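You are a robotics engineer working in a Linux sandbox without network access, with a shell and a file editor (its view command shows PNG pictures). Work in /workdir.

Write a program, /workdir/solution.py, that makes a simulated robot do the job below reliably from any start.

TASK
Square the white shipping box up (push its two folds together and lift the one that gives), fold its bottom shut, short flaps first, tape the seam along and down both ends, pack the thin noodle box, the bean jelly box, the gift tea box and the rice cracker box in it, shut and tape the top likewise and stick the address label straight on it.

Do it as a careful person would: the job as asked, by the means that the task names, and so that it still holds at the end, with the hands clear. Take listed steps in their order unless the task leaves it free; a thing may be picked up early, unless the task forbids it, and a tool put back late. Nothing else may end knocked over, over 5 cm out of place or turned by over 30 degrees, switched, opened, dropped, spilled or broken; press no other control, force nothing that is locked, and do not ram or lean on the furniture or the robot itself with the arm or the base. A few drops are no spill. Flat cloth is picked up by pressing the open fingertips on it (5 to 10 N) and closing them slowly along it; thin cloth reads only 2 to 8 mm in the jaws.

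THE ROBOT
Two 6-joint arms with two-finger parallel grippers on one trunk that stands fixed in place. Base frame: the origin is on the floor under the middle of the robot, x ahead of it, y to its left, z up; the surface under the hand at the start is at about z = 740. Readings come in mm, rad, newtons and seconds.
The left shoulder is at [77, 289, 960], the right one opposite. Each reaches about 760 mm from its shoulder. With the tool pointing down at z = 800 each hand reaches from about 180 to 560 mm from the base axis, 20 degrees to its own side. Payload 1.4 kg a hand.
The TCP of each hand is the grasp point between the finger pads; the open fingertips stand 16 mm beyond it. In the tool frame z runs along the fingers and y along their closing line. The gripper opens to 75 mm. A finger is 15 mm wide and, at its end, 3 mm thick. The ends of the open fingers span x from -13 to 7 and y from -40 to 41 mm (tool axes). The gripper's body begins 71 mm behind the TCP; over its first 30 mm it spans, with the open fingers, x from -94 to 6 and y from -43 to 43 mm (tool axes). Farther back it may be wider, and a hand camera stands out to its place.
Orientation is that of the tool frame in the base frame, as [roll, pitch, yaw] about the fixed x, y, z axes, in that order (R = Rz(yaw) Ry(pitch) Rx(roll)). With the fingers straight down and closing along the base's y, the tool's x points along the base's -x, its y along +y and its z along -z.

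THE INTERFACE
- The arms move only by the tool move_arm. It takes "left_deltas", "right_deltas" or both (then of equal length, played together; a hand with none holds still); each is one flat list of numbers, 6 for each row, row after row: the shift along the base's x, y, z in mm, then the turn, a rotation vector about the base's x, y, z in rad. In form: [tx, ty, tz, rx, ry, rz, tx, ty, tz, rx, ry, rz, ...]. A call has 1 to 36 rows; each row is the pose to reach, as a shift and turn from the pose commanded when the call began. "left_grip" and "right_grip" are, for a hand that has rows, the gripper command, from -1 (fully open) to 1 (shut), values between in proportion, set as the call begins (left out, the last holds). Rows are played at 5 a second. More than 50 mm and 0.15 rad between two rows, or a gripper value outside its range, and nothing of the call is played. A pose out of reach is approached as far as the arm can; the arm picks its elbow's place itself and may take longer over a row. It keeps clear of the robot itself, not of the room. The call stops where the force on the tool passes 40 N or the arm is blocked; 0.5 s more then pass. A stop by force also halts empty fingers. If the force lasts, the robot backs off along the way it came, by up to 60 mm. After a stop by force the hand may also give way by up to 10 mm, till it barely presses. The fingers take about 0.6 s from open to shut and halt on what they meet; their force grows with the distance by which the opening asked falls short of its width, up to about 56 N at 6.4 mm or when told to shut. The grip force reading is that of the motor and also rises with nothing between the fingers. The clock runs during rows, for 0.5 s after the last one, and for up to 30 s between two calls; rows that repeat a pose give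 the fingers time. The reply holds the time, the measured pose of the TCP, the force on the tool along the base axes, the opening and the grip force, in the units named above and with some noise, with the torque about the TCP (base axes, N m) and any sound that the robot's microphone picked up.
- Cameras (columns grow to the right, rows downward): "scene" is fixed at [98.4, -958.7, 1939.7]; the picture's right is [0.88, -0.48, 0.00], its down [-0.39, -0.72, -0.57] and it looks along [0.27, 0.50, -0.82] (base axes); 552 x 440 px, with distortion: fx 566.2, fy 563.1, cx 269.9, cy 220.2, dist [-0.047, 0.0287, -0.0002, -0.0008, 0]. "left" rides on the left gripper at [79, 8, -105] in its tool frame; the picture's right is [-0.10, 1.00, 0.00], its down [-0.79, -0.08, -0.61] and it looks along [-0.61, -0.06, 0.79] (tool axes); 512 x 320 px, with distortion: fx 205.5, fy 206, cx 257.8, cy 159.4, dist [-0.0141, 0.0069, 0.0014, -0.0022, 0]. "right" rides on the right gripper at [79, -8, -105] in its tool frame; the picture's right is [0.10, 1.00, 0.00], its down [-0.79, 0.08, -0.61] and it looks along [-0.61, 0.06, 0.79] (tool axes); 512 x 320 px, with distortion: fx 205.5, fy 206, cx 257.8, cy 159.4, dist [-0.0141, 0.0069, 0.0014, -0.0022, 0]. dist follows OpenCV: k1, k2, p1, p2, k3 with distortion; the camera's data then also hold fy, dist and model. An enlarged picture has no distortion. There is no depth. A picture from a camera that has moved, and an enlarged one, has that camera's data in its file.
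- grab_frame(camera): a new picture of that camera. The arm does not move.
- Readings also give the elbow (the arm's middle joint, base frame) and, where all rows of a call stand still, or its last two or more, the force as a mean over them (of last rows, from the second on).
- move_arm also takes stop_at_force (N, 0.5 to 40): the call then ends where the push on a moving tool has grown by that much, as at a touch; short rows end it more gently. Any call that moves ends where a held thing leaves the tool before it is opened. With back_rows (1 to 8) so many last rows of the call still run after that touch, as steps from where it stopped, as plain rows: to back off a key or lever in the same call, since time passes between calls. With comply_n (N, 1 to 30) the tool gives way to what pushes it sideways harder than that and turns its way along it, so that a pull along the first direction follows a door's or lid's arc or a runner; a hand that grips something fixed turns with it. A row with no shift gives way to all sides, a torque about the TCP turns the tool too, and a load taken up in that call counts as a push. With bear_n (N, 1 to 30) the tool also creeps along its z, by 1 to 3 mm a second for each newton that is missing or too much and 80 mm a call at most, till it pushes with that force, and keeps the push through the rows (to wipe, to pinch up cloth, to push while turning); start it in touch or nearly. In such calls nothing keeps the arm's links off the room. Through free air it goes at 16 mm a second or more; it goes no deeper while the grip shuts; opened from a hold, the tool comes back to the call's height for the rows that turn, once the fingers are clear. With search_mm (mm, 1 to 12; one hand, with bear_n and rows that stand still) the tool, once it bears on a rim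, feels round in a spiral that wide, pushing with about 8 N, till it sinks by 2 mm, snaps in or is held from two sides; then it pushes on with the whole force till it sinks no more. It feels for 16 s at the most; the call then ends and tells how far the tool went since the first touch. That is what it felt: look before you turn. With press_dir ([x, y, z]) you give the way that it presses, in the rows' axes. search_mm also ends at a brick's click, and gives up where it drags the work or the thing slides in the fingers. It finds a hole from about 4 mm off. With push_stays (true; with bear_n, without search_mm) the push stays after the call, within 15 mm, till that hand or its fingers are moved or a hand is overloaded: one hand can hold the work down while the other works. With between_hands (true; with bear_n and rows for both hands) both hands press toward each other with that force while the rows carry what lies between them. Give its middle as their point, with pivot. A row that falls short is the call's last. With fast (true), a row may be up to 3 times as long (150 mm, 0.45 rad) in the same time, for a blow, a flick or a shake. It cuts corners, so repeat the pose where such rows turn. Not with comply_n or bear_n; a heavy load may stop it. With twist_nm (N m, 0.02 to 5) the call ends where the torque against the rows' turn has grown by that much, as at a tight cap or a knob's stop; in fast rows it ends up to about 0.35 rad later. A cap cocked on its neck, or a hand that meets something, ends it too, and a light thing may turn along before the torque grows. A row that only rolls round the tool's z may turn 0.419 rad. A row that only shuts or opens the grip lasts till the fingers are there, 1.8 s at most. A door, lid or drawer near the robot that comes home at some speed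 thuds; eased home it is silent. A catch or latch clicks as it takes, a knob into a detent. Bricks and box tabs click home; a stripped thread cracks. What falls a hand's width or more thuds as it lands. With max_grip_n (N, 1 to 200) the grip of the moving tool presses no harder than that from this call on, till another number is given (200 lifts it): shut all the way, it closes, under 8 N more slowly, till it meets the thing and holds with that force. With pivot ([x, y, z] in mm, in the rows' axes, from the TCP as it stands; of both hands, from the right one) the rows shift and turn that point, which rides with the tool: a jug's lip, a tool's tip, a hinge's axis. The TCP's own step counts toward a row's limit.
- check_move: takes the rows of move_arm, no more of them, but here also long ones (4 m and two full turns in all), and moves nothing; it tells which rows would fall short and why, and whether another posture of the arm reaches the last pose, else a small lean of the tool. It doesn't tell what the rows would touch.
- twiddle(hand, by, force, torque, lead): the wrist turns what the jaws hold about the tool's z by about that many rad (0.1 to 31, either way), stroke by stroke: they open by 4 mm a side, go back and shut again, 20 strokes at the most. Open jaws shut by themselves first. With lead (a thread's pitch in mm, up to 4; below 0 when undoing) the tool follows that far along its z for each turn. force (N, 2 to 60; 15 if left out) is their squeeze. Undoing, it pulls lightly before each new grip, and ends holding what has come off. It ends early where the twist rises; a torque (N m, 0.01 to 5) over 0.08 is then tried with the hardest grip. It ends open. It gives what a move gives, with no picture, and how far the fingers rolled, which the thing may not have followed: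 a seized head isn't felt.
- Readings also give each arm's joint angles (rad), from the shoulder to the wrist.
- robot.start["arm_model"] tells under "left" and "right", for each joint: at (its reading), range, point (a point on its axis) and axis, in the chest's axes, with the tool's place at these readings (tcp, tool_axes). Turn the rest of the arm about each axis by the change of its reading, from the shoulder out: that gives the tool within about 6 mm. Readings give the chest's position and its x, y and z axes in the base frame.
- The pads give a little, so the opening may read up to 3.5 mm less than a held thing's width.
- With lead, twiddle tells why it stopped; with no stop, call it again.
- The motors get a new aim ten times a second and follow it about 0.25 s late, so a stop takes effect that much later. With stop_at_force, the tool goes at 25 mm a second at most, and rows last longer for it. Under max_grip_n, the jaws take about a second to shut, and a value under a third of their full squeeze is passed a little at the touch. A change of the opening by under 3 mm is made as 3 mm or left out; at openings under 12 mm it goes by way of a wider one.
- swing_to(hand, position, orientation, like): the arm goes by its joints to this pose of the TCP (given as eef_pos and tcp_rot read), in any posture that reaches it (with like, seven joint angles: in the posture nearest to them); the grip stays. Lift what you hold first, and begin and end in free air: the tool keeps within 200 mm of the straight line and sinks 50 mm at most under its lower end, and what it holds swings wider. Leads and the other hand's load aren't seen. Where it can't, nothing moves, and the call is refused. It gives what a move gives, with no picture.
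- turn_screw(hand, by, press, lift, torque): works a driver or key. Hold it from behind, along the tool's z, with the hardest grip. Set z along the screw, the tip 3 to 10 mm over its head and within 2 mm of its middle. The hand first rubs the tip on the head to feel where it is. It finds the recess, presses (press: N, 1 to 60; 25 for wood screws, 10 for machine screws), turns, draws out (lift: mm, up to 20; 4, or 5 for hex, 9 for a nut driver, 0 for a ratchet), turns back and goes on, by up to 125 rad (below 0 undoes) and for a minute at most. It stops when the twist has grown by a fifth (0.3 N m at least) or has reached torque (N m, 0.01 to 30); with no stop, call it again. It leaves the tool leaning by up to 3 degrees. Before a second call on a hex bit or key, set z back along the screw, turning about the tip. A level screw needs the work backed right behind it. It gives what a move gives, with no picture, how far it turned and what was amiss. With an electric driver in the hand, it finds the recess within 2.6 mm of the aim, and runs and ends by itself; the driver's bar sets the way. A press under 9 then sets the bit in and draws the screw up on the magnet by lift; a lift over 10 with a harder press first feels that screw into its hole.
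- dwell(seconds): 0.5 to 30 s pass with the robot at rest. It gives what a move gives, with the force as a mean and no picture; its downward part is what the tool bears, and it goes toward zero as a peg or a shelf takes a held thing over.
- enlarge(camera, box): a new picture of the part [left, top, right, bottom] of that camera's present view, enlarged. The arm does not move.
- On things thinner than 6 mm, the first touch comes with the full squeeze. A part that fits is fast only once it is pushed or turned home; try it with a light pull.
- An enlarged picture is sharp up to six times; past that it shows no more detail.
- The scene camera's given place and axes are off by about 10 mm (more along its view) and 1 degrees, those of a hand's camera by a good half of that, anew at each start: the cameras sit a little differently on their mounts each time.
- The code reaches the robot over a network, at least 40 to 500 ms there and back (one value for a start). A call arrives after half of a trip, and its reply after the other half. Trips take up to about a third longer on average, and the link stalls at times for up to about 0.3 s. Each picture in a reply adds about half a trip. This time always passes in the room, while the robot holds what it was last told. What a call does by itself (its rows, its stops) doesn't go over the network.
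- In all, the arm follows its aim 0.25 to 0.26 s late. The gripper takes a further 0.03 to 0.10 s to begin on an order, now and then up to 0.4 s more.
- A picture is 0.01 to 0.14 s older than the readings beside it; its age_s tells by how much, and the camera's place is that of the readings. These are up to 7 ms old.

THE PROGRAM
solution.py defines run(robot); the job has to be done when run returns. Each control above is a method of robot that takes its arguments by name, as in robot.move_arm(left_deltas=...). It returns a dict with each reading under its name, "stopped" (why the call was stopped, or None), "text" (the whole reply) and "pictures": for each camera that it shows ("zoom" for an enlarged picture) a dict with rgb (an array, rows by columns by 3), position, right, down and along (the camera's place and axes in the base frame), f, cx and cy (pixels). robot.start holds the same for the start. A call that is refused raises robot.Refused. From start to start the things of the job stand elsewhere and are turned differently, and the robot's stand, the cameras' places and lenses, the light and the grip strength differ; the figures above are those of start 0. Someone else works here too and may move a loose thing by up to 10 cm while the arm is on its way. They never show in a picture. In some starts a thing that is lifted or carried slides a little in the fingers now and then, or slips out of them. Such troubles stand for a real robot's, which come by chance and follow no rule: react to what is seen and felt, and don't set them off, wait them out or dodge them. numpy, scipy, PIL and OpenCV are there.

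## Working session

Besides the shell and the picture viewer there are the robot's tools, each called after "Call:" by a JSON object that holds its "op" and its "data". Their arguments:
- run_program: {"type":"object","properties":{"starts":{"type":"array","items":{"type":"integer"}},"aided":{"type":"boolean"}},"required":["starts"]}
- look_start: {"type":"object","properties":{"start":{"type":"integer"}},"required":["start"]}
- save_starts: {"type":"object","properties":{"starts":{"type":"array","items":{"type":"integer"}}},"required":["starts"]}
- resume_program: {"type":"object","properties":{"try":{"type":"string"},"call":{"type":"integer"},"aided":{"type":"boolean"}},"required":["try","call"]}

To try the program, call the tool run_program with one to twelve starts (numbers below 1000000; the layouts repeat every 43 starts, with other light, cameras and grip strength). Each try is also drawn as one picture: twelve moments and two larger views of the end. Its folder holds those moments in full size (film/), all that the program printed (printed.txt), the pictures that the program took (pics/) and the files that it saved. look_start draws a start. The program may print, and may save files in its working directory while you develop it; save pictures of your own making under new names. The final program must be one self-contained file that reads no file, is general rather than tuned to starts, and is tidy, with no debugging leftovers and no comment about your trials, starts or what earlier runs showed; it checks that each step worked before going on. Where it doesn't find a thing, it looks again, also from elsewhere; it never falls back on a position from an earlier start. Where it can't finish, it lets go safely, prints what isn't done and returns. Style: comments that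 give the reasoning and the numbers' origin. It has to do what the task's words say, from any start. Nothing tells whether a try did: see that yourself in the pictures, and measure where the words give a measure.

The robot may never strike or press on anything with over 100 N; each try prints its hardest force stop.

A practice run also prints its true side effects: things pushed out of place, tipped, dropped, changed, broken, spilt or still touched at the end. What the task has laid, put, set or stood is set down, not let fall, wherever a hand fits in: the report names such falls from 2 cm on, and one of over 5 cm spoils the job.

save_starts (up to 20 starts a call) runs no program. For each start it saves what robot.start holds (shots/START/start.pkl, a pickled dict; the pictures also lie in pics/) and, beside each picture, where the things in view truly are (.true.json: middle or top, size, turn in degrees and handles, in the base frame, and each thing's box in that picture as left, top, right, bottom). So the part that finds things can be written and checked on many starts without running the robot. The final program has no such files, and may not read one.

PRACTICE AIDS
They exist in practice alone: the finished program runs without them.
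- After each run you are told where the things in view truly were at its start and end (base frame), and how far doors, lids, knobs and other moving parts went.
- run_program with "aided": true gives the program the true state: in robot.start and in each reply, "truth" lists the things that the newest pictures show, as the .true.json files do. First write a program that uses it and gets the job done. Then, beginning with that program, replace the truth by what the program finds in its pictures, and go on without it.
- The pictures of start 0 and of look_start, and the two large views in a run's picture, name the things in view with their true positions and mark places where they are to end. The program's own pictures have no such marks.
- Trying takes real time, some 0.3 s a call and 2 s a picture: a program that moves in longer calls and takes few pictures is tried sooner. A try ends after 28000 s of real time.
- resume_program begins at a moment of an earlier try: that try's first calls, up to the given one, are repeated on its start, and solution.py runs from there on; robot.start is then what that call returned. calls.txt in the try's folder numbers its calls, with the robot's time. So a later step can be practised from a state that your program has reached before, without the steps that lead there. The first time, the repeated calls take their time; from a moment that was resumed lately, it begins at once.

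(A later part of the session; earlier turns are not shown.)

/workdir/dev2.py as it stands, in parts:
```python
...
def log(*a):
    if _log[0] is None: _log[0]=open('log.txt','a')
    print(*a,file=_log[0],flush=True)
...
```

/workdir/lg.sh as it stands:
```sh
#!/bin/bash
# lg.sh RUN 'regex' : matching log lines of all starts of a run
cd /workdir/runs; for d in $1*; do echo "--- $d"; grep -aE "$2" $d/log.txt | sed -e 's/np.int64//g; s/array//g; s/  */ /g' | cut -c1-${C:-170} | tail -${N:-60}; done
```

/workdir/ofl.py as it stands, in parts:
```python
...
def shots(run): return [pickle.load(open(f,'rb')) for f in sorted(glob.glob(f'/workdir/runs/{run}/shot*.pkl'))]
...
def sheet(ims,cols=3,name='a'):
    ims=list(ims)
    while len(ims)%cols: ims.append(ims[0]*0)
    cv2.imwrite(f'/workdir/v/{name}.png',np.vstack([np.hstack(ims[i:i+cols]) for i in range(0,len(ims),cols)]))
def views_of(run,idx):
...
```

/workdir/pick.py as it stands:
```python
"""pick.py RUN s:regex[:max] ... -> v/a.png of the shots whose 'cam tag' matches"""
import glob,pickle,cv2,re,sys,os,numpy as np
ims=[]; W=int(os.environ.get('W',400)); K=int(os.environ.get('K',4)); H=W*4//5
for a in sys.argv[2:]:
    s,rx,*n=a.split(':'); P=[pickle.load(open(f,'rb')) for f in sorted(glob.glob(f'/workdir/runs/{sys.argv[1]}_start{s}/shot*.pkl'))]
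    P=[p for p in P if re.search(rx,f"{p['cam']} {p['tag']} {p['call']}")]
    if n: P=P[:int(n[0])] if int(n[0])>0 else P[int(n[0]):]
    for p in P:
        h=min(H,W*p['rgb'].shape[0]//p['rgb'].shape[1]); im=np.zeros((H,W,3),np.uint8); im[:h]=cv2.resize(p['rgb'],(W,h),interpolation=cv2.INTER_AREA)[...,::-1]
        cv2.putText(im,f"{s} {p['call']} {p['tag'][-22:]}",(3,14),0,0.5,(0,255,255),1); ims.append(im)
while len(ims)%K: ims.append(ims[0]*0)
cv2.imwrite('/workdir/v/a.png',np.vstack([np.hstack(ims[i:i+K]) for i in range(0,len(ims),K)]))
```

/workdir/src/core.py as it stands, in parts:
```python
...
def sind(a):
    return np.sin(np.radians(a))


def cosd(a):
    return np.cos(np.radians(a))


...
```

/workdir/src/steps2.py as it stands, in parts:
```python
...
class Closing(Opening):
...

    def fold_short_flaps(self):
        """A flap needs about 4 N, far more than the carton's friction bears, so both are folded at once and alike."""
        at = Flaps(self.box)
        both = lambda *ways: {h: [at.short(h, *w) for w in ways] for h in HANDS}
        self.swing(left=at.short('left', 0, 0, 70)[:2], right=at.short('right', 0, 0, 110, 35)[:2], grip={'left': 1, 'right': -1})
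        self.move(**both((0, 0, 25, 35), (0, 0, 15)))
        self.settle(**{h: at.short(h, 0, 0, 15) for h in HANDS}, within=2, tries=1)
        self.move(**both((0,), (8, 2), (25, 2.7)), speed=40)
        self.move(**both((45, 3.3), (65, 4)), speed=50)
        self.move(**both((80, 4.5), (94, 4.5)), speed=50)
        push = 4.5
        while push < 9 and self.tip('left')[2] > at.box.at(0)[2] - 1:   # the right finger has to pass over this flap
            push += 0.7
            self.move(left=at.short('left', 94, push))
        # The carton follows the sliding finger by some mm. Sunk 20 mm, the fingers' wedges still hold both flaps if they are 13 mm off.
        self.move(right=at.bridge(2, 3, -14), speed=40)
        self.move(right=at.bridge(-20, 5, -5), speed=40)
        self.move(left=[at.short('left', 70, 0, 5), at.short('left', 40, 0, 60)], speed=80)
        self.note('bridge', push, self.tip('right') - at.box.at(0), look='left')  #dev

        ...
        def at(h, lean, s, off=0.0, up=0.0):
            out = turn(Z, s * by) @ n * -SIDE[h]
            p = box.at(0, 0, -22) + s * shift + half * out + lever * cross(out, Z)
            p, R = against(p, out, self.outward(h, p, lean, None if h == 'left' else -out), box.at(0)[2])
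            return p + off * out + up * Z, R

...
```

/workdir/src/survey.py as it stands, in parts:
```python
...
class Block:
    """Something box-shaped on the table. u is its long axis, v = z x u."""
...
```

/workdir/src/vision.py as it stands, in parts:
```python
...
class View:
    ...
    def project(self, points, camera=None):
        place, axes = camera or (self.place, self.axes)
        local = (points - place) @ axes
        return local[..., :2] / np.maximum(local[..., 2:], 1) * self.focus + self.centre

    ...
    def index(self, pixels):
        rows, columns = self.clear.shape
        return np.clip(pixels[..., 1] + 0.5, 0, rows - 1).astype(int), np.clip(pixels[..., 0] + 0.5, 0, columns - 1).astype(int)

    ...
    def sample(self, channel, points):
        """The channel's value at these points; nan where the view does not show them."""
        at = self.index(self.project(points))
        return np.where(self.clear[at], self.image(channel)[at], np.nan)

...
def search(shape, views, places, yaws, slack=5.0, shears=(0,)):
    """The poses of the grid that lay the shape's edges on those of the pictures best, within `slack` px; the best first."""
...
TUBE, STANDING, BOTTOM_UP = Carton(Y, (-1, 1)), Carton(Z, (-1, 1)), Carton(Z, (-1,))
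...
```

View /workdir/v/a.png

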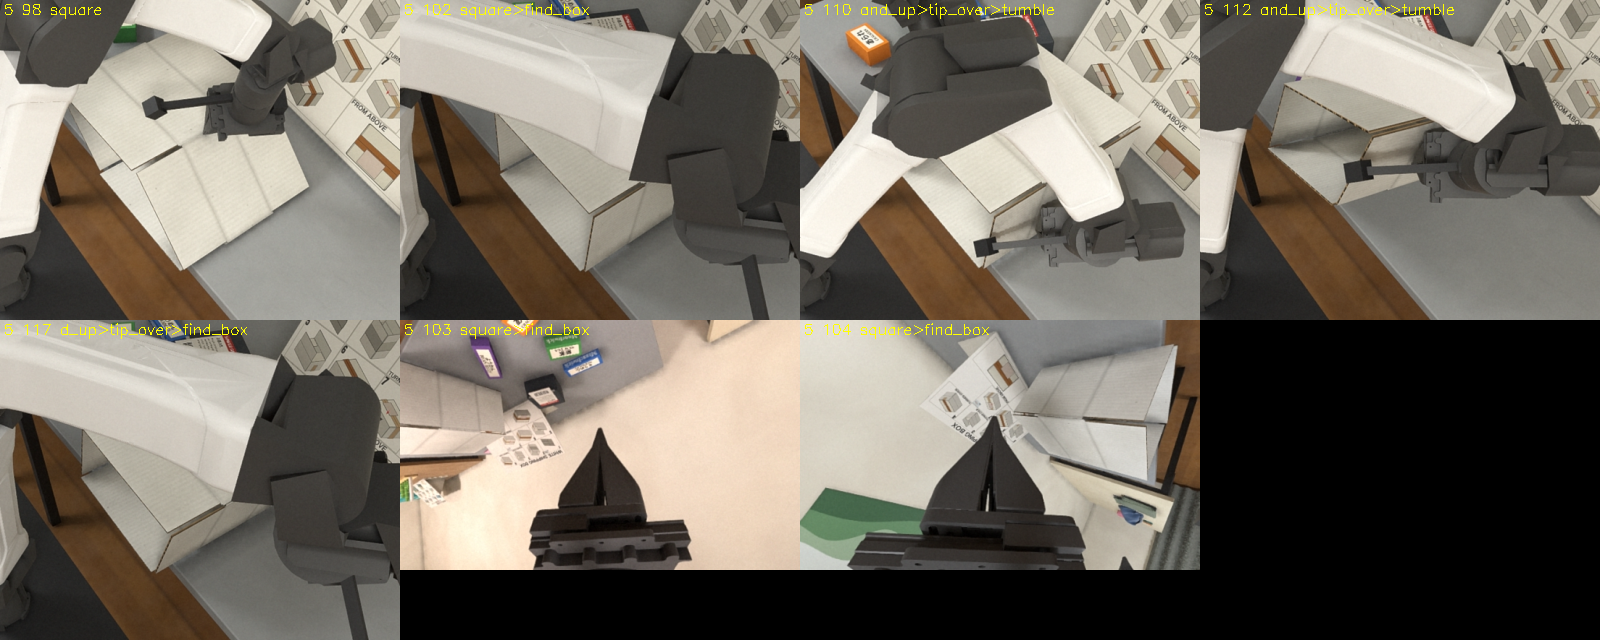

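```bash
cd /workdir; sed -n '/== 4/,$p' runs/072_start4/log.txt | sed 's/  */ /g; s/array//g' | cut -c1-210 | head -24; grep -aE "fold_short|bend_long" runs/072_start4/moves.txt | head -22 | sed 's/  */ /g; s/fold_short_flaps/fsf/' | cut -c1-200; W=520 K=3 python3 pick.py 072 '4:left.*fold_short:1' '12:left.*fold_short:1' '2:left.*fold_short:1' '15:left.*fold_short:1' '3:left.*fold_short:2'
```

```text
== 4 folding the bottom shut
[126 242s] box
 ang backB=-0 backT=0 backW=100 frontB=0 frontT=0 rightB=0 rightT=-0 rightW=80 ('box', [334.0, -275.0, 876.0], -88.0, 90)
[129 242s] find the carton (([ 402.3, -290. , -88.4, 9.5]), 265, 390, 94)
[132 257s] straighten 2.6 2.6
[136 266s] box
 ang backB=-0 backW=91 frontB=-0 frontT=0 leftB=-0 rightB=0 rightT=-0 rightW=89 ('box', [334.0, -283.0, 876.0], -89.0, 90)
[139 266s] find the carton (([ 402.9, -286.4, -89. , 0.7]), 277, 417, 103)
[148 285s] bridge 4.5 [-17.4 -0.6 -25.2]
[152 290s] long flap -1 2.6 [-1.1 2. -0.2]
[162 312s] long flap 1 0.0 [-0.9 3.1 2. ]
[166 320s] box
 ang backB=-1 backT=1 backW=90 frontB=6 leftB=63 rightB=72 rightT=0 rightW=90 ('box', [329.0, -258.0, 876.0], -115.0, 90)
[169 320s] find the carton (([ 393.8, -298.2, -112.1, 3.6]), 127, 291, 3)
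FAILED folding the bottom shut Trouble('the left hand cannot reach [ 459. -99. 1002.] (-0.04, [0.57, 1.03, 0.37, 1.21, 0.61, -1.09])') <lambda>:235 shut:136 fold_short_flaps:79 swing:347
[169 320s] end
 ang backB=-1 backT=1 backW=90 frontB=6 leftB=63 rightB=72 rightT=0 rightW=90 ('box', [329.0, -258.0, 876.0], -115.0, 90)
140 270.8 fsf:79 l tip=[381.8 -88.6 992.7] d=[-3.7 2.1 -0.6] F=[-1.4 1.5 -0.2] g=0.0 r tip=[ 392.4 -481.4 1028.2] d=[ 0.2 -0.2 -0.4] F=[-1.5 0.1 -1.9] g=74.8 
141 272.4 fsf:80 l tip=[ 386.2 -144.4 996.3] d=[-0.5 1.3 2.8] F=[ 2.4 -1.3 2.1] g=0.0 r tip=[ 391.6 -387. 991.7] d=[ 1.1 -1.2 -2.1] F=[ 7.9 -1. 3.9] g=74.8 
142 273.3 fsf:81 l tip=[ 386.5 -145.8 991.3] d=[0.4 1.5 0. ] F=[-7.1 4.7 -2.3] g=0.0 r tip=[ 390.8 -385.4 993.6] d=[ 2. -0.4 -1.8] F=[ 2.5 -0.5 0.9] g=74.8 
143 275.6 fsf:82 l tip=[ 391.6 -183.1 986.3] d=[ 9.5 12.1 1. ] F=[-4.5 9.3 -0.6] g=0.0 r tip=[ 389.5 -350.9 987.2] d=[ 3.1 -19.7 3.1] F=[-5.1 -5.3 -2.2] g=75.0 
144 277.4 fsf:83 l tip=[ 389. -218.9 956. ] d=[10.3 0.8 27.7] F=[-0.1 4.4 4.6] g=0.0 r tip=[ 389.8 -314. 957.7] d=[ 6.3 -11.3 13. ] F=[ 0.2 -2.5 5.6] g=74.8 
145 279.2 fsf:84 l tip=[ 388.5 -223.5 921. ] d=[ 9.7 -10.6 38.3] F=[-4.7 6.5 4. ] g=0.0 r tip=[ 389.3 -306.6 921.8] d=[ 6.9 1.4 10.6] F=[ 0.7 -0.8 5.9] g=74.8 
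146 280.9 fsf:90 r tip=[ 385.3 -282.3 924. ] d=[ 1.6 -9.2 3.2] F=[-1.4 -1.5 0.1] g=74.8 
147 282.3 fsf:91 r tip=[ 384.9 -287. 903.5] d=[ 4.7 -4.2 8.7] F=[-3.6 -1.9 1.3] g=74.8 
148 285.0 fsf:92 l tip=[ 386.9 -161.1 1016.5] d=[-0. -0.5 -3.1] F=[ 5.8 -6.2 3.4] g=0.0 
150 286.7 bend_long_flap:97 l tip=[ 313.7 -132.8 999.9] d=[ 0.8 -1.1 -0.8] F=[ 4.6 -4.4 -1.2] g=44.7 
151 288.6 bend_long_flap:98 l tip=[ 313.7 -197.4 991. ] d=[-0.7 3.6 -0.1] F=[-1.6 2.6 0.8] g=44.7 
152 290.4 bend_long_flap:99 l tip=[ 313.2 -198.8 991. ] d=[-1.1 2.3 -1.1] F=[-0.2 0.9 0.3] g=2.6 
153 292.9 bend_long_flap:103 l tip=[ 353.3 -201.7 991.8] d=[ 5.2 -4.8 35.1] F=[-0.2 0.1 4.2] g=4.6 
154 295.6 bend_long_flap:110 r tip=[ 389. -288.2 1041.9] d=[ 0.6 -1.4 -4.1] F=[-0.6 -0.5 -2.6] g=74.8 
156 301.1 bend_long_flap:113 l tip=[ 405.1 -200.4 1023.2] d=[30.1 -0.7 96. ] F=[ 3.6 0.4 10.7] g=3.3 
157 302.9 bend_long_flap:114 l tip=[ 356.9 -210.2 1022.1] d=[-0. -9.8 52.7] F=[ 3.5 -5.4 4.8] g=2.6 
158 304.6 bend_long_flap:115 l tip=[ 352.2 -201.1 970.2] d=[-3.7 -1.9 3.4] F=[-0.8 -0.1 -0.5] g=37.8 
159 305.9 bend_long_flap:116 l tip=[ 361.2 -132.2 980. ] d=[-1.2 -1.3 -2.7] F=[ 3.8 -3.9 -1.8] g=37.6 
160 308.0 bend_long_flap:97 l tip=[ 483.6 -129.3 1003.7] d=[-3. -0.4 2. ] F=[-7.6 3.5 -0.5] g=44.7 
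161 309.8 bend_long_flap:98 l tip=[ 486.4 -195.1 993.3] d=[-1.3 3.3 2.8] F=[-4. 3.2 0.1] g=44.7 
162 311.5 bend_long_flap:99 l tip=[ 487.5 -194.7 993.1] d=[-1. 3. 1.8] F=[-2.2 1.9 -0.3] g=0.0 
163 313.4 bend_long_flap:106 l tip=[ 486.5 -199.6 992.6] d=[-1.6 -1.2 0.6] F=[-6.7 5. -1.3] g=0.0 
```

View /workdir/v/a.png

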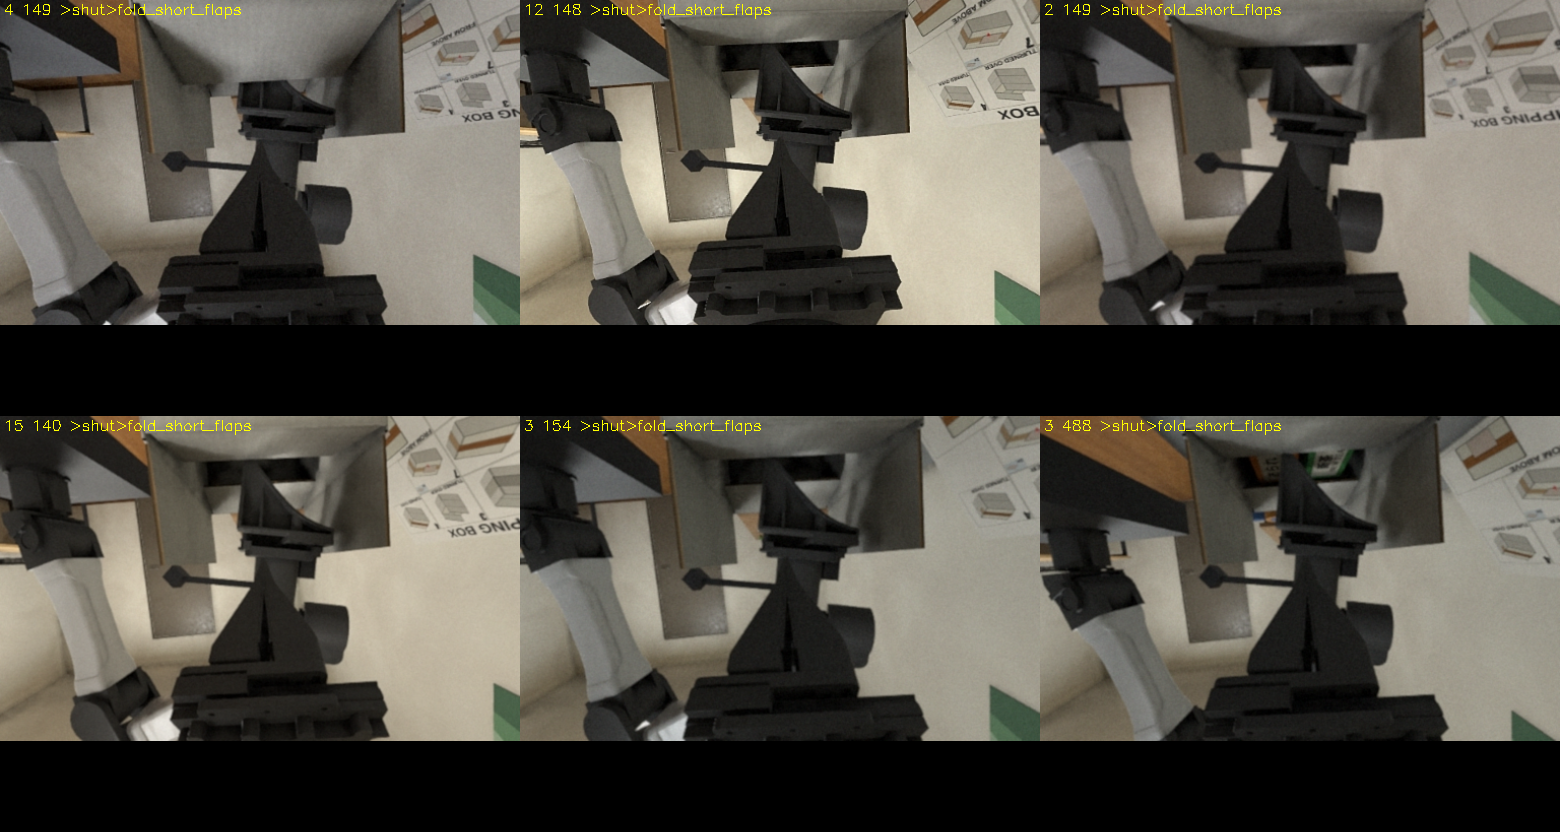

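```bash
cd /workdir; cat ofl.py | head -40; cat t6.py | head -30
```

```text
"""offline helpers for src modules"""
import sys,pickle,glob; sys.path.insert(0,'/workdir/src')
from vision import *
np.set_printoptions(precision=1,suppress=True,linewidth=220)
def start(n): return pickle.load(open(f'/workdir/shots/{n}/start.pkl','rb'))
def mkarms(S): return {h:Arm(S['arm_model'][h],np.array(S['chest position'])) for h in HANDS}
def mkview(pic,h,st,arms): return View(pic,h,arms,{k:np.array(st[k+'_joint angles'])[Arm.JOINTS] for k in HANDS},{k:st[k+'_finger_gap'] for k in HANDS})
def shots(run): return [pickle.load(open(f,'rb')) for f in sorted(glob.glob(f'/workdir/runs/{run}/shot*.pkl'))]
def draw(view,items=(),k=1,tag=''):
    im=np.uint8(np.clip(view.rgb,0,255))[...,::-1].copy(); im[~view.clear]=im[~view.clear]*0.6+[0,0,50]
    im=cv2.resize(im,None,fx=k,fy=k,interpolation=cv2.INTER_CUBIC)
    for shape,pose in items:
        px,n,seen=view.outline(*shape.at(pose))
        for p in px[seen]: cv2.circle(im,tuple(np.int32(((p+.5)*k-.5)*4)),4,(0,0,255),-1,cv2.LINE_AA,2)
    im=im[::-1,::-1].copy(); cv2.putText(im,tag,(3,14),0,0.5,(0,255,255),1); return im
def sheet(ims,cols=3,name='a'):
    ims=list(ims)
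    while len(ims)%cols: ims.append(ims[0]*0)
    cv2.imwrite(f'/workdir/v/{name}.png',np.vstack([np.hstack(ims[i:i+cols]) for i in range(0,len(ims),cols)]))
def views_of(run,idx):
    P=shots(run); arms=mkarms(pickle.load(open(f'/workdir/runs/{run}/s0.ck','rb'))['now'] if 0 else start(0)); V=[]
    ck=sorted(glob.glob(f'/workdir/runs/{run}/*.ck'))[0]; import steps3; arms=pickle.load(open(ck,'rb'))['arm']
    for i in idx:
        p=P[i]
        for h in HANDS: arms[h].error=p['error'][h]; arms[h].load=p['load'][h]
        V.append(mkview(p,p['cam'],p['state'],arms))
    return V
from ofl import *
import steps3,time
from steps3 import *
ims=[]; rng=np.random.default_rng(0)
for run,i,S,g in (('065_start11',53,TUBE,(400,-277,-90)),('065_start11',58,STANDING,(400,-277,-90)),('065_start11',61,STANDING,(400,-277,-90)),('065_start7',53,TUBE,(400,-250,-90)),('065_start7',58,STANDING,(420,-250,-90))):
    V=views_of(run,[i,i+1]); P=shots(run)[i+1]; T=P['truth']; c=(vec(*T['box left wall']['centre'])+T['box right wall']['centre'])/2
    print(run,i,'truth',c,heading(vec(*T['box right wall']['centre'])-T['box left wall']['centre']))
    for k in range(5):
        t=time.time(); m=around(S,V,vec(*g)+rng.normal(size=3)*[12,12,3],0.5,S.shears); print('   ',m.pose[:4],m.hits,m.seen,round(m.score),round(time.time()-t,1))
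    if i!=61: ims+=[draw(v,[(S,m.pose)],k=1.5) for v in V]
sheet(ims,2)
```

```bash
cd /workdir; cat > t7.py <<'E'
from ofl import *
from steps3 import *
import re
ims=[]
for run in ('072_start4','072_start12','072_start2','072_start15','072_start3','070_start9'):
    P=shots(run); I=[i for i,p in enumerate(P) if p['cam']=='left' and 'fold_short' in p['tag']]
    if not I: continue
    V=views_of(run,I[:1])[0]
    L=open(f'runs/{run}/log.txt').read(); L=L[:L.index('bridge')]
    pose=np.array(re.findall(r'find the carton \(array\(\[([^\]]*)\]',L)[-1].split(','),float)
    box=Block(pose,BOTTOM_UP.size)
    im=np.uint8(np.clip(V.rgb,0,255))[...,::-1].copy(); im=cv2.resize(im,None,fx=2,fy=2,interpolation=cv2.INTER_CUBIC)
    for off,c in ((0,(0,255,0)),(-10,(0,255,255)),(-20,(0,0,255))):
        for s in (-1,1):
            for up in (84,60,30):
                p=V.project(box.at(-117+off,s*88.5,up)[None])[0]; cv2.circle(im,tuple(np.int32((p+.5)*2*4)),6,c,-1,cv2.LINE_AA,2)
    im=im[:340,240:860].copy(); cv2.putText(im,run,(250,330),0,0.6,(0,255,255),1); ims.append(im)
sheet(ims,3)
E
python3 t7.py
```

```text
(no output)
```

View /workdir/v/a.png

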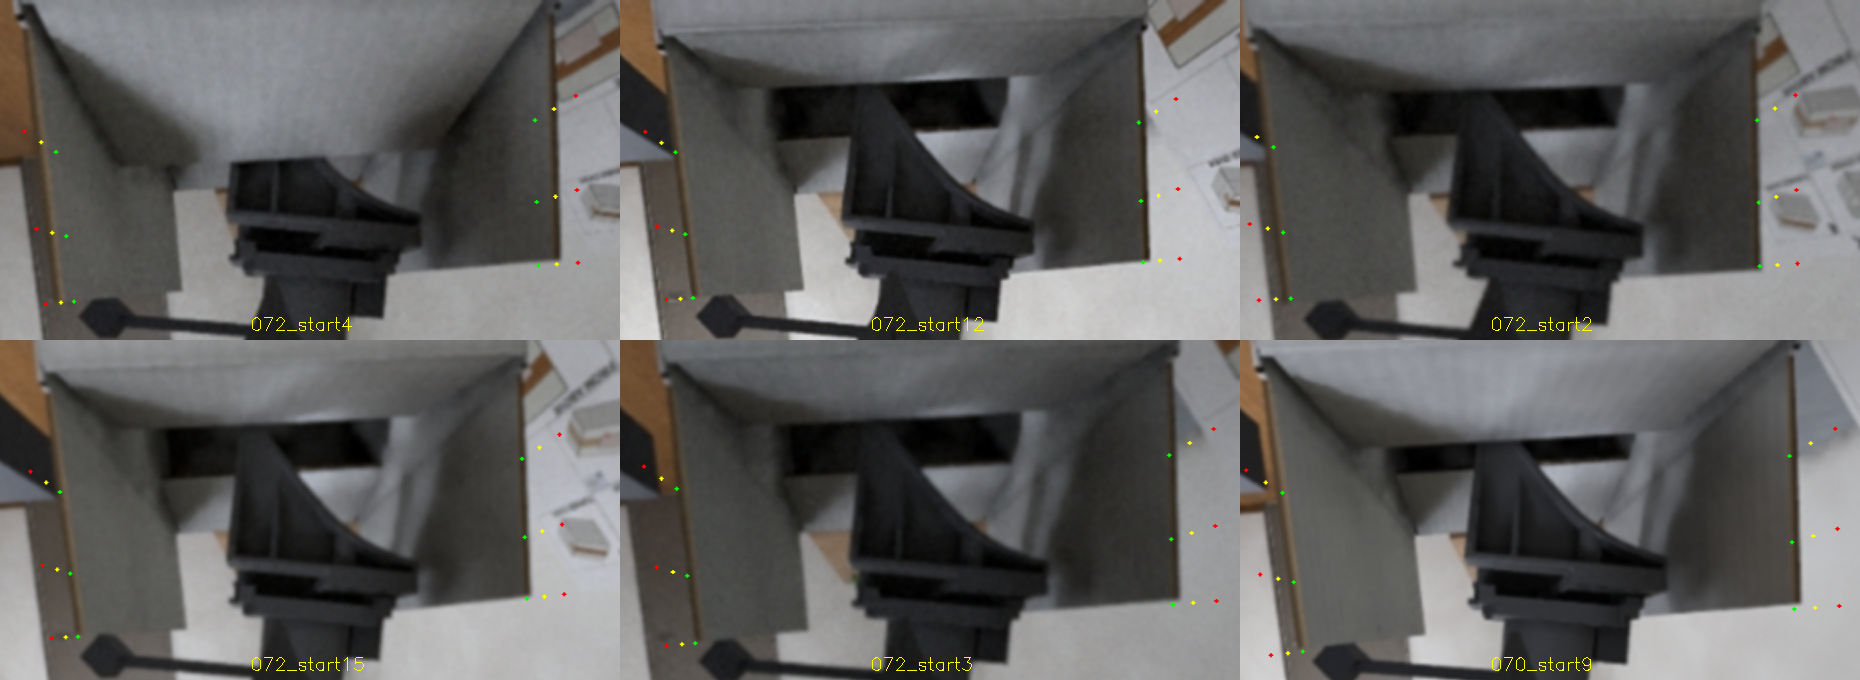

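```bash
cd /workdir; ./lg.sh 07 'bridge' | grep -v '^---' | tr '\n' ';'; echo; sed -n '/strip105/,$p' runs/072_start3/log.txt | grep -v ' ang ' | sed 's/  */ /g; s/array//g' | cut -c1-170; grep -a ' spin:' runs/072_start3/moves.txt | tail -6 | sed 's/  */ /g' | cut -c1-230; echo; sed -n '/== 7/,$p' runs/072_start12/log.txt | grep -v ' ang ' | sed 's/  */ /g; s/array//g' | cut -c1-200
```

```text
[155 301s] bridge 4.5 [-15.4 -0.3 -25.3];[506 956s] bridge 4.5 [-17.1 1.3 -21.8];[147 273s] bridge 4.5 [-14.9 3.6 -23. ];[139 272s] bridge 4.5 [-14.3 3.8 -22.4];[148 263s] bridge 4.5 [-16.9 1.5 -24.2];[153 280s] bridge 4.5 [-16.4 2.9 -23.4];[487 885s] bridge 4.5 [-17.8 4.8 -22.5];[148 285s] bridge 4.5 [-17.4 -0.6 -25.2];
## checkpoint strip105 call 551 t 1025.7
[554 1042s] box
[557 1042s] find the carton (([ 391.8, -234.7, 6.1, 0. ]), 157, 222, 83)
[560 1059s] box
[563 1059s] find the carton (([ 324.5, -230.1, -55.9, 0. ]), 127, 212, 58)
## checkpoint spun105 call 563 t 1059.0
[565 1068s] find the tape gun (([ 312.2, -695.6, 5.2, 0. ]), 38, 49, 23)
FAILED taping the top Trouble("left hand out of reach, approached as far as the arm can: row 11 (row 11: the arm would meet the robot's body; short by 22.0 mm and 0.07 ra
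[572 1084s] end
223 441.9 spin:204 l tip=[ 240.6 -189.7 958.1] d=[1.1 1.6 1.4] F=[ 1.7 -6.4 1.3] g=0.0 r tip=[ 548.6 -281.6 959.9] d=[1. 1.1 2.6] F=[-0.5 1.2 0.2] g=0.0 
224 448.5 spin:205 l tip=[453.5 -87.9 949.4] d=[-0.9 -0.8 -7.1] F=[-1.1 0.6 -1.6] g=0.0 r tip=[ 343.9 -383. 954. ] d=[-0.9 0.2 -3.2] F=[ 0.6 1.4 -3. ] g=0.0 
552 1030.8 spin:204 l tip=[ 282.9 -147.4 877. ] d=[0.5 0.1 3.2] F=[-0.1 -0.5 1.9] g=0.0 r tip=[ 512.2 -318.1 874.5] d=[0. 0.9 2.2] F=[-2. -1.1 -1.2] g=0.0 
553 1037.6 spin:205 l tip=[ 483.9 -119.7 864.9] d=[-0.8 0.6 -7.4] F=[-1.3 0.2 -2.7] g=0.0 r tip=[ 313.4 -348.7 871.4] d=[-1.3 0.1 -1.3] F=[ 1.2 0.4 -1.8] g=0.0 
558 1047.5 spin:204 l tip=[ 241.2 -195.6 874.9] d=[-0.6 -0.5 2.1] F=[ 0.5 -0.3 3.9] g=0.0 r tip=[ 546.5 -271.5 875.9] d=[0.2 1.7 3.4] F=[-4. 1. -0.3] g=0.0 
559 1054.2 spin:205 l tip=[453.4 -90.4 867.9] d=[-1.7 0.8 -4.9] F=[ 2.5 -3.5 -3. ] g=0.0 r tip=[ 342.8 -379.9 870.2] d=[-2.1 1.5 -2.1] F=[-1.1 -0.4 -4.3] g=0.0 

== 7 packing
[289 578s] box
[292 578s] find the carton (([ 399.4, -233.5, -91.2, 0. ]), 172, 292, 65)
[304 599s] MOVED [('rice cracker box', ([299.3, 301.5, 168.1]), ([297.2, 307.9, 172.4]))]
[304 599s] hand_on thin noodle box (-1, np.float64(0.0), np.float64(-0.0), np.float64(0.0)) [ 360. -25. -165.]
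[307 605s] find the thin noodle box (([507.9, 275.3, 159.5, 0. ]), 56, 56, 39)
[313 613s] gripped thin noodle box 47.4 48.0
[325 631s] put_in thin noodle box (-1, np.float64(0.0), np.float64(-0.0), np.float64(0.0))
[328 637s] find the thin noodle box (([ 363. , -23.3, -165.4, 0. ]), 56, 56, 39)
[333 645s] gripped thin noodle box 47.4 48.0
 ~ heard: thud call 334
FAILED packing Trouble('stopped in row 5 (right hand): the force on the tool passed its limit at 53 N (the readings are from after the stop); the commanded pose is now the measured one') pack:160 put_
[340 656s] end
```

```bash
cd /workdir; grep -aE '^(32[5-9]|33[0-9]) ' runs/072_start12/moves.txt | sed 's/  */ /g' | cut -c1-150; W=500 K=3 python3 pick.py 072 '12:right.* 328$' '12:.* (34[0-9])$' '3:.* (55[5-7]|56[1-3])$'
```

```text
325 631.4 rest:50 l tip=[ 328.8 338.6 1100.5] d=[ 1.2 -0.1 -1.6] F=[1.5 0.3 2.7] g=0.0 
326 634.8 take:86 r tip=[ 228.7 -144.5 984.2] d=[ 1. 2. -0.1] F=[3.8 2.3 2.1] g=65.6 
327 637.4 take:87 r tip=[359.7 -28.9 807.5] d=[-0.7 -4. -0.3] F=[-2.9 -1.4 -0.6] g=65.6 
329 638.5 take:90 r tip=[367.1 -23. 792.8] d=[ 4.1 -0.2 4.2] F=[-1.2 1. 1.2] g=65.6 
330 639.4 take:91 r tip=[362.9 -22.4 787.6] d=[3.9 0.5 3.6] F=[-4.1 -3.7 1.1] g=65.6 
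331 640.6 take:92 r tip=[364.8 -21.8 751.4] d=[2. 1.2 3.5] F=[ 3.2 3.6 -0.1] g=65.6 
332 641.4 take:93 r tip=[361.4 -23.6 746.3] d=[0.3 1. 1.5] F=[-5.1 -4.3 2. ] g=65.6 
333 644.8 take:94 r tip=[361.3 -24.2 745.1] d=[0.1 1.2 0.7] F=[-1.7 -1.9 0.4] g=47.4 
334 646.4 take:100 r tip=[361.1 -25.2 793.9] d=[-2.4 -1.7 -9. ] F=[-0.3 0. -3.4] g=47.4 
335 648.2 put_in:140 r tip=[311.3 -69.6 946.4] d=[-0.1 0.8 -6.6] F=[ 4.6 3.8 -0.6] g=47.4 
336 650.9 put_in:141 r tip=[ 399.3 -231.5 947.8] d=[ 0. 1.6 -5.4] F=[-2.4 0.6 -4. ] g=47.4 
337 651.7 put_in:142 r tip=[ 399.2 -233.8 951.6] d=[-0. 2.1 -7.1] F=[ 5.4 1.8 -0.9] g=47.4 
338 652.5 put_in:142 r tip=[ 399.2 -233.8 953.9] d=[-0.6 1.8 -6.6] F=[-5.5 -2.1 -4.4] g=47.4 
339 654.2 put_in:143 r tip=[ 411.9 -234. 868.8] d=[-6.6 -0.1 -0.5] F=[-1.4 -0.4 2. ] g=47.4 
```

View /workdir/v/a.png

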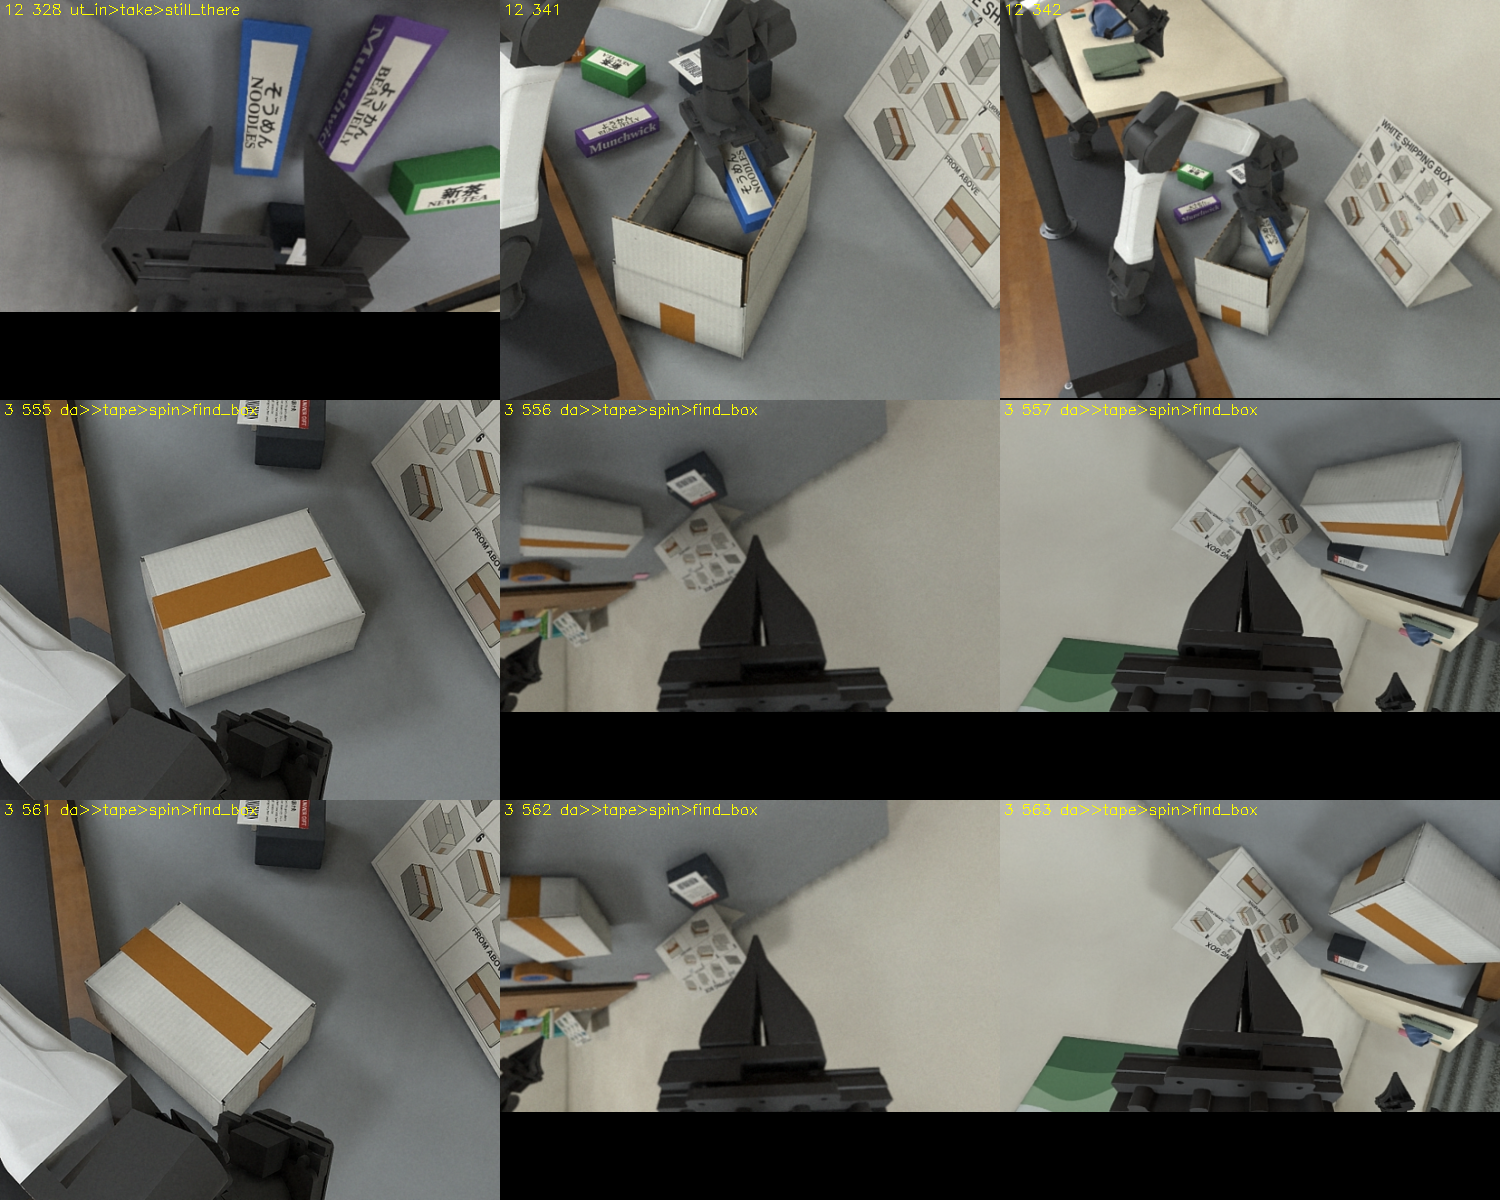

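```bash
cd /workdir; python3 - <<'E'
import re,glob,numpy as np
for d in sorted(glob.glob('runs/07[012]_start*')):
    try: L=[l for l in open(d+'/moves.txt') if 'fold_short' in l]
    except: continue
    G=[[]]
    for l in L:
        G[-1].append(l)
        if len(G[-1])>5 and ' r tip' not in l and '1016' or False: pass
    rows=[]
    for x in L:
        m=re.search(r'r tip=\[([^\]]*)\] d=\[([^\]]*)\]',x); ml=re.search(r'l tip=\[([^\]]*)\]',x)
        if m: rows.append((x.split()[2].split(':')[1],np.array(m[1].split(),float),np.array(m[2].split(),float),ml and np.array(ml[1].split(),float)))
    for i,r in enumerate(rows):
        if i>=2 and r[3] is None and rows[i-1][3] is None:
            a,b,c=rows[i-2:i+1]; print(d[5:],'fold end: l y,z',a[3][1:],'r',a[1][1:],'mid',round((a[3][1]+a[1][1]-40)/2,1),'slide',b[1][1:],'d',b[2][1],'sink',c[1][1:],'d',c[2][1])
E
cat dry2.py | head -70
```

```text
070_start9 fold end: l y,z [-205.8  923.5] r [-286.   923.5] mid -265.9 slide [-261.9  924.8] d -8.9 sink [-266.7  904. ] d -4.0
071_start9 fold end: l y,z [-201.2  839.9] r [-282.7  837.4] mid -262.0 slide [-259.4  840.9] d -9.8 sink [-261.4  822.8] d -2.5
072_start12 fold end: l y,z [-172.   921.4] r [-256.4  921.5] mid -234.2 slide [-228.9  924.2] d -7.3 sink [-230.8  906.9] d -0.5
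072_start15 fold end: l y,z [-172.6  922.9] r [-255.   922.7] mid -233.8 slide [-229.1  924.7] d -8.3 sink [-230.7  906.9] d -0.6
072_start2 fold end: l y,z [-172.2  922.4] r [-253.9  920.7] mid -233.0 slide [-228.   923.5] d -7.7 sink [-230.6  905.1] d -1.2
072_start3 fold end: l y,z [-175.4  923.7] r [-259.   922.2] mid -237.2 slide [-231.1  924.8] d -7.3 sink [-233.1  905.9] d -0.4
072_start3 fold end: l y,z [-169.   840.5] r [-253.3  837.3] mid -231.2 slide [-225.7  841. ] d -6.5 sink [-226.6  822.1] d 1.8
072_start4 fold end: l y,z [-223.5  921. ] r [-306.6  921.8] mid -285.0 slide [-282.3  924. ] d -9.2 sink [-287.   903.5] d -4.2
"""dry run with perfectly following arms on the truth of the saved starts; finders return what was expected"""
import sys,os,traceback,json,glob; sys.path.insert(0,'/workdir'); os.chdir('/tmp')
from dev2 import *
import dev2
dev2._log[0]=sys.stdout
def things(n):
    T={}
    for f in glob.glob(f'/workdir/shots/{n}/pics/*.true.json'):
        for t in json.load(open(f))['things']: T[t['name'].replace('white shipping ','')]=t
    return T
GUNS={0:(460,-657,2),4:(537,-591,20),7:(519,-696,27),9:(531,-660,-3),11:(445,-567,-1),14:(526,-670,1)}
EDGES={0:252,4:291,7:270,9:258,11:153,14:300}
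class R0:
    def __init__(s,n): s.start=pickle.load(open(f'/workdir/shots/{n}/start.pkl','rb'))
def make(n,verbose=False):
    b=dev(Job)(R0(n)); seen={}; b.tight=seen; b.time=0; T=things(n); C=type(b)
    if 'box' in T: b.flat=vec(*T['box']['centre'][:2],T['box']['yaw'])
    else:
        k=[k for k in ('box back wall','box left wall','box right wall') if k in T][0]; t=T[k]; u=unit(cross(Z,vec(*t['axis'])*[1,1,0])); u*=-np.sign(u[1])
        b.flat=vec(*(vec(*t['centre'])-{'box back wall':170,'box left wall':-35,'box right wall':205}[k]*u)[:2],heading(u))
    b.goods={k:Block((*T[k]['centre'][:2],T[k]['yaw']),GOODS[k][0]) for k in GOODS}; t=T['address label']; b.label=vec(*t['centre'][:2],t['yaw']+90)
    low=min(x.outline()[:,0].min() for x in b.obstacles()+[flat_block(b.flat)])
    b.edge=EDGES.get(n,min(low-25,300)); b.gun=vec(*GUNS.get(n,(*(flat_block(b.flat).at(0)[:2]*[0,1]+[b.edge+240,-360]),10)))
    def play(s,tracks,grip=None,**o):
        s.time+=max(len(t) for t in tracks.values())/5+0.9
        st=[f for f in traceback.extract_stack() if 'steps' in f.filename or 'survey' in f.filename]; w=f'{st[-1].name}:{st[-1].lineno}'; names=[f.name for f in st]
        for h,t in tracks.items():
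            s.aim[h],s.push[h]=t[-1]; q=np.zeros(7); q[Arm.JOINTS]=t[-1][0]; s.now[h+'_joint angles']=q
            if grip and h in grip: s.now[h+'_finger_gap']=max(37.5*(1-grip[h]),0 if not o else 21 if 'take_gun' in names else s.goods[s.current].size[1] if 'take' in names else 3)
            r=s.arm[h].range; Q=np.array([x[0] for x in t]); room=np.minimum(Q-r[:,0],r[:,1]-Q).min(0)
            def rec(k,d): seen[f'{w} {h[0]} {k}']=min(seen.get(f'{w} {h[0]} {k}',99),round(float(d),2 if k[0]=='j' else None))
            if names[-1]=='rest' and len(st)>1: w=f'{st[-2].name}:{st[-2].lineno}r'
            if room.min()<0.02: rec('j%d'%(room.argmin()+1),room.min())
            if not s.collide: continue
            O={k.split()[1]:v for k,v in s.goods.items() if not(k==s.current and {'take','put','hand_on','put_in','draw_near'}&set(names))}
            if 'take_label' not in names: O['feeder']=s.obstacles()[0]
            if not any('gun' in k for k in names) and not s.arm['right'].load[0]: O.update({f'gun{i}':x for i,x in enumerate(gun_blocks(s.gun))})
            if hasattr(s,'box') and (sys._getframe(1).f_code.co_name=='swing' or {'hand_on','draw_near','take','take_gun','lay_gun'}&set(names)) and not(names[-1]=='rest' and {'spin','tumble'}&set(names)): O['box']=s.box
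            for q in Q[::2]:
                parts=s.arm[h].parts(q,s.gap(h)); B=np.vstack(parts[:7])
                for k,o_ in O.items():
                    d=(o_.distance(B[:,:3])-B[:,3]).min()
                    if d<3: rec(k,d)
                P=np.vstack(parts[2:7]); d=(P[:,2]-P[:,3]).min()-TABLE
                if d<6: rec('table',d)
                d=(np.maximum.reduce([B[:,0]-170,B[:,2]-890,np.abs(B[:,1])-440])-B[:,3]).min()
                if d<3: rec('plate',d)
                o2='left' if h=='right' else 'right'
                if len(tracks)==1 or q is Q[-1]:
                    A=np.vstack(s.arm[o2].parts(s.aim[o2],s.gap(o2)))[::3]; B=B[::3]; d=(np.linalg.norm(A[:,None,:3]-B[:,:3],axis=2)-A[:,3:]-B[:,3]).min()
                    if d<0: rec('arm',d)
                    A=np.vstack(s.arm[o2].parts(s.aim[o2],s.gap(o2))[5:]); B=np.vstack(parts[3:4]+parts[5:]); d=(np.linalg.norm(A[:,None,:3]-B[:,:3],axis=2)-A[:,3:]-B[:,3]).min()
                    if d<22: rec('ARM',d)
    C.play=play; C.look=lambda s,*a:[]; C.save=lambda *a:None; b.current=None; b.collide=True
    C.note=lambda s,*a,**k:verbose and print('  ',*a)
    C.find_gun=lambda s,v,near=None:near; C.find_label=C.find_gun; C.find_item=lambda s,n,v,near:s.goods[n]; C.check_goods=lambda *a:None
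    C.find_flat=lambda s,*a:s.flat; C.find=lambda s,*a:s.box; C.follow_box=lambda *a:1
    def fb(s,*states,guess=None):
        state=states[-1]; s.box=Block(s.box.pose if guess is None else guess,state.size); s.shear=0
        if state is STANDING and not hasattr(s,'once'): s.box=Block(s.box.pose+[65,0,3],state.size); s.once=1
        return state
    C.find_box=fb
    d0,n0=C.drag,C.next_move
    def drag(s,g,**w):
        d0(s,g,**w); sh={h:(x[4][0]-x[3][0])[:2] for h,x in w.items()}; s.plan+=str(len(w))
        if len(w)==2:
            p={h:(x[3][0]+TIP*x[3][1][:,2])[:2]+sh[h] for h,x in w.items()}; yaw=heading(p['right']-p['left'])
            s.flat=np.r_[(p['right']+p['left'])/2-85*turn(Z,yaw)[:2,0],yaw]
        elif 'right' in w: s.flat=s.flat+[*sh['right'],0]
        else: i=s.goods[s.current]; s.goods[s.current]=Block(i.pose+[*sh['left'],0],i.size)
```

```bash
cd /workdir; cat > t7.py <<'E'
from ofl import *
from steps3 import *
import re
for run,off in (('072_start4',-12),('072_start12',-1),('072_start2',0),('072_start15',-1),('072_start3',-1),('070_start9',-3)):
    P=shots(run); I=[i for i,p in enumerate(P) if p['cam']=='left' and 'fold_short' in p['tag']]
    V=views_of(run,I[:1])[0]
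    L=open(f'runs/{run}/log.txt').read(); L=L[:L.index('bridge')]
    pose=np.array(re.findall(r'find the carton \(array\(\[([^\]]*)\]',L)[-1].split(','),float)
    box=Block(pose,BOTTOM_UP.size); A=np.arange(40,121,2.)
    prof=np.array([np.nanmean(V.sample(white,np.array([box.at(-120+off+86*sind(a),v,-3.5+86*cosd(a)) for v in (-25,-15,-5,5,25,45)]))) for a in A])
    k=np.argmax(prof[2:]-prof[:-2]); print(run,'left flap',A[k+1],round((prof[2:]-prof[:-2])[k],2))
E
python3 t7.py; sed -n 70,120p dry2.py
```

```text
072_start4 left flap 42.0 nan
072_start12 left flap 42.0 nan
072_start2 left flap 42.0 nan
072_start15 left flap 42.0 nan
072_start3 left flap 42.0 nan
070_start9 left flap 42.0 nan
        else: i=s.goods[s.current]; s.goods[s.current]=Block(i.pose+[*sh['left'],0],i.size)
    def nm(s): r=n0(s); s.current=r[1]; s.plan+=r[0].__name__[0]+r[1].split()[1][0]+' '; return r
    b.plan=''; C.drag,C.next_move=drag,nm; b.rest(); b.time=0
    return b
def go(b,which=None):
    for k,(name,step) in enumerate(b.steps()):
        if k and (which is None or k in which):
            try: step()
            except Trouble as e: return f'{name}: {e} '+' '.join(f'{f.name}:{f.lineno}' for f in traceback.extract_tb(e.__traceback__) if 'steps' in f.filename)
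    return 'ok'
if __name__=='__main__':
    for n in [int(a) for a in sys.argv[1:] if a!='v'] or range(20):
        b=make(n,'v' in sys.argv); t=time.time(); r=go(b)
        print(n,r,round(b.time),b.station,getattr(b,'parking',''),b.plan,'; '.join(f'{k} {v}' for k,v in b.tight.items()),f'({time.time()-t:.0f}s)',flush=True)/workdir/t7.py:10: RuntimeWarning: Mean of empty slice
  prof=np.array([np.nanmean(V.sample(white,np.array([box.at(-120+off+86*sind(a),v,-3.5+86*cosd(a)) for v in (-25,-15,-5,5,25,45)]))) for a in A])
```

```bash
cd /workdir; sed -i 's/    box=Block(pose,BOTTOM_UP.size); A=/    V.clear[:]=True; box=Block(pose,BOTTOM_UP.size); A=/' t7.py; python3 t7.py
```

```text
072_start4 left flap 76.0 0.81
072_start12 left flap 106.0 1.17
072_start2 left flap 102.0 1.1
072_start15 left flap 106.0 0.92
072_start3 left flap 106.0 0.9
070_start9 left flap 98.0 1.23
```

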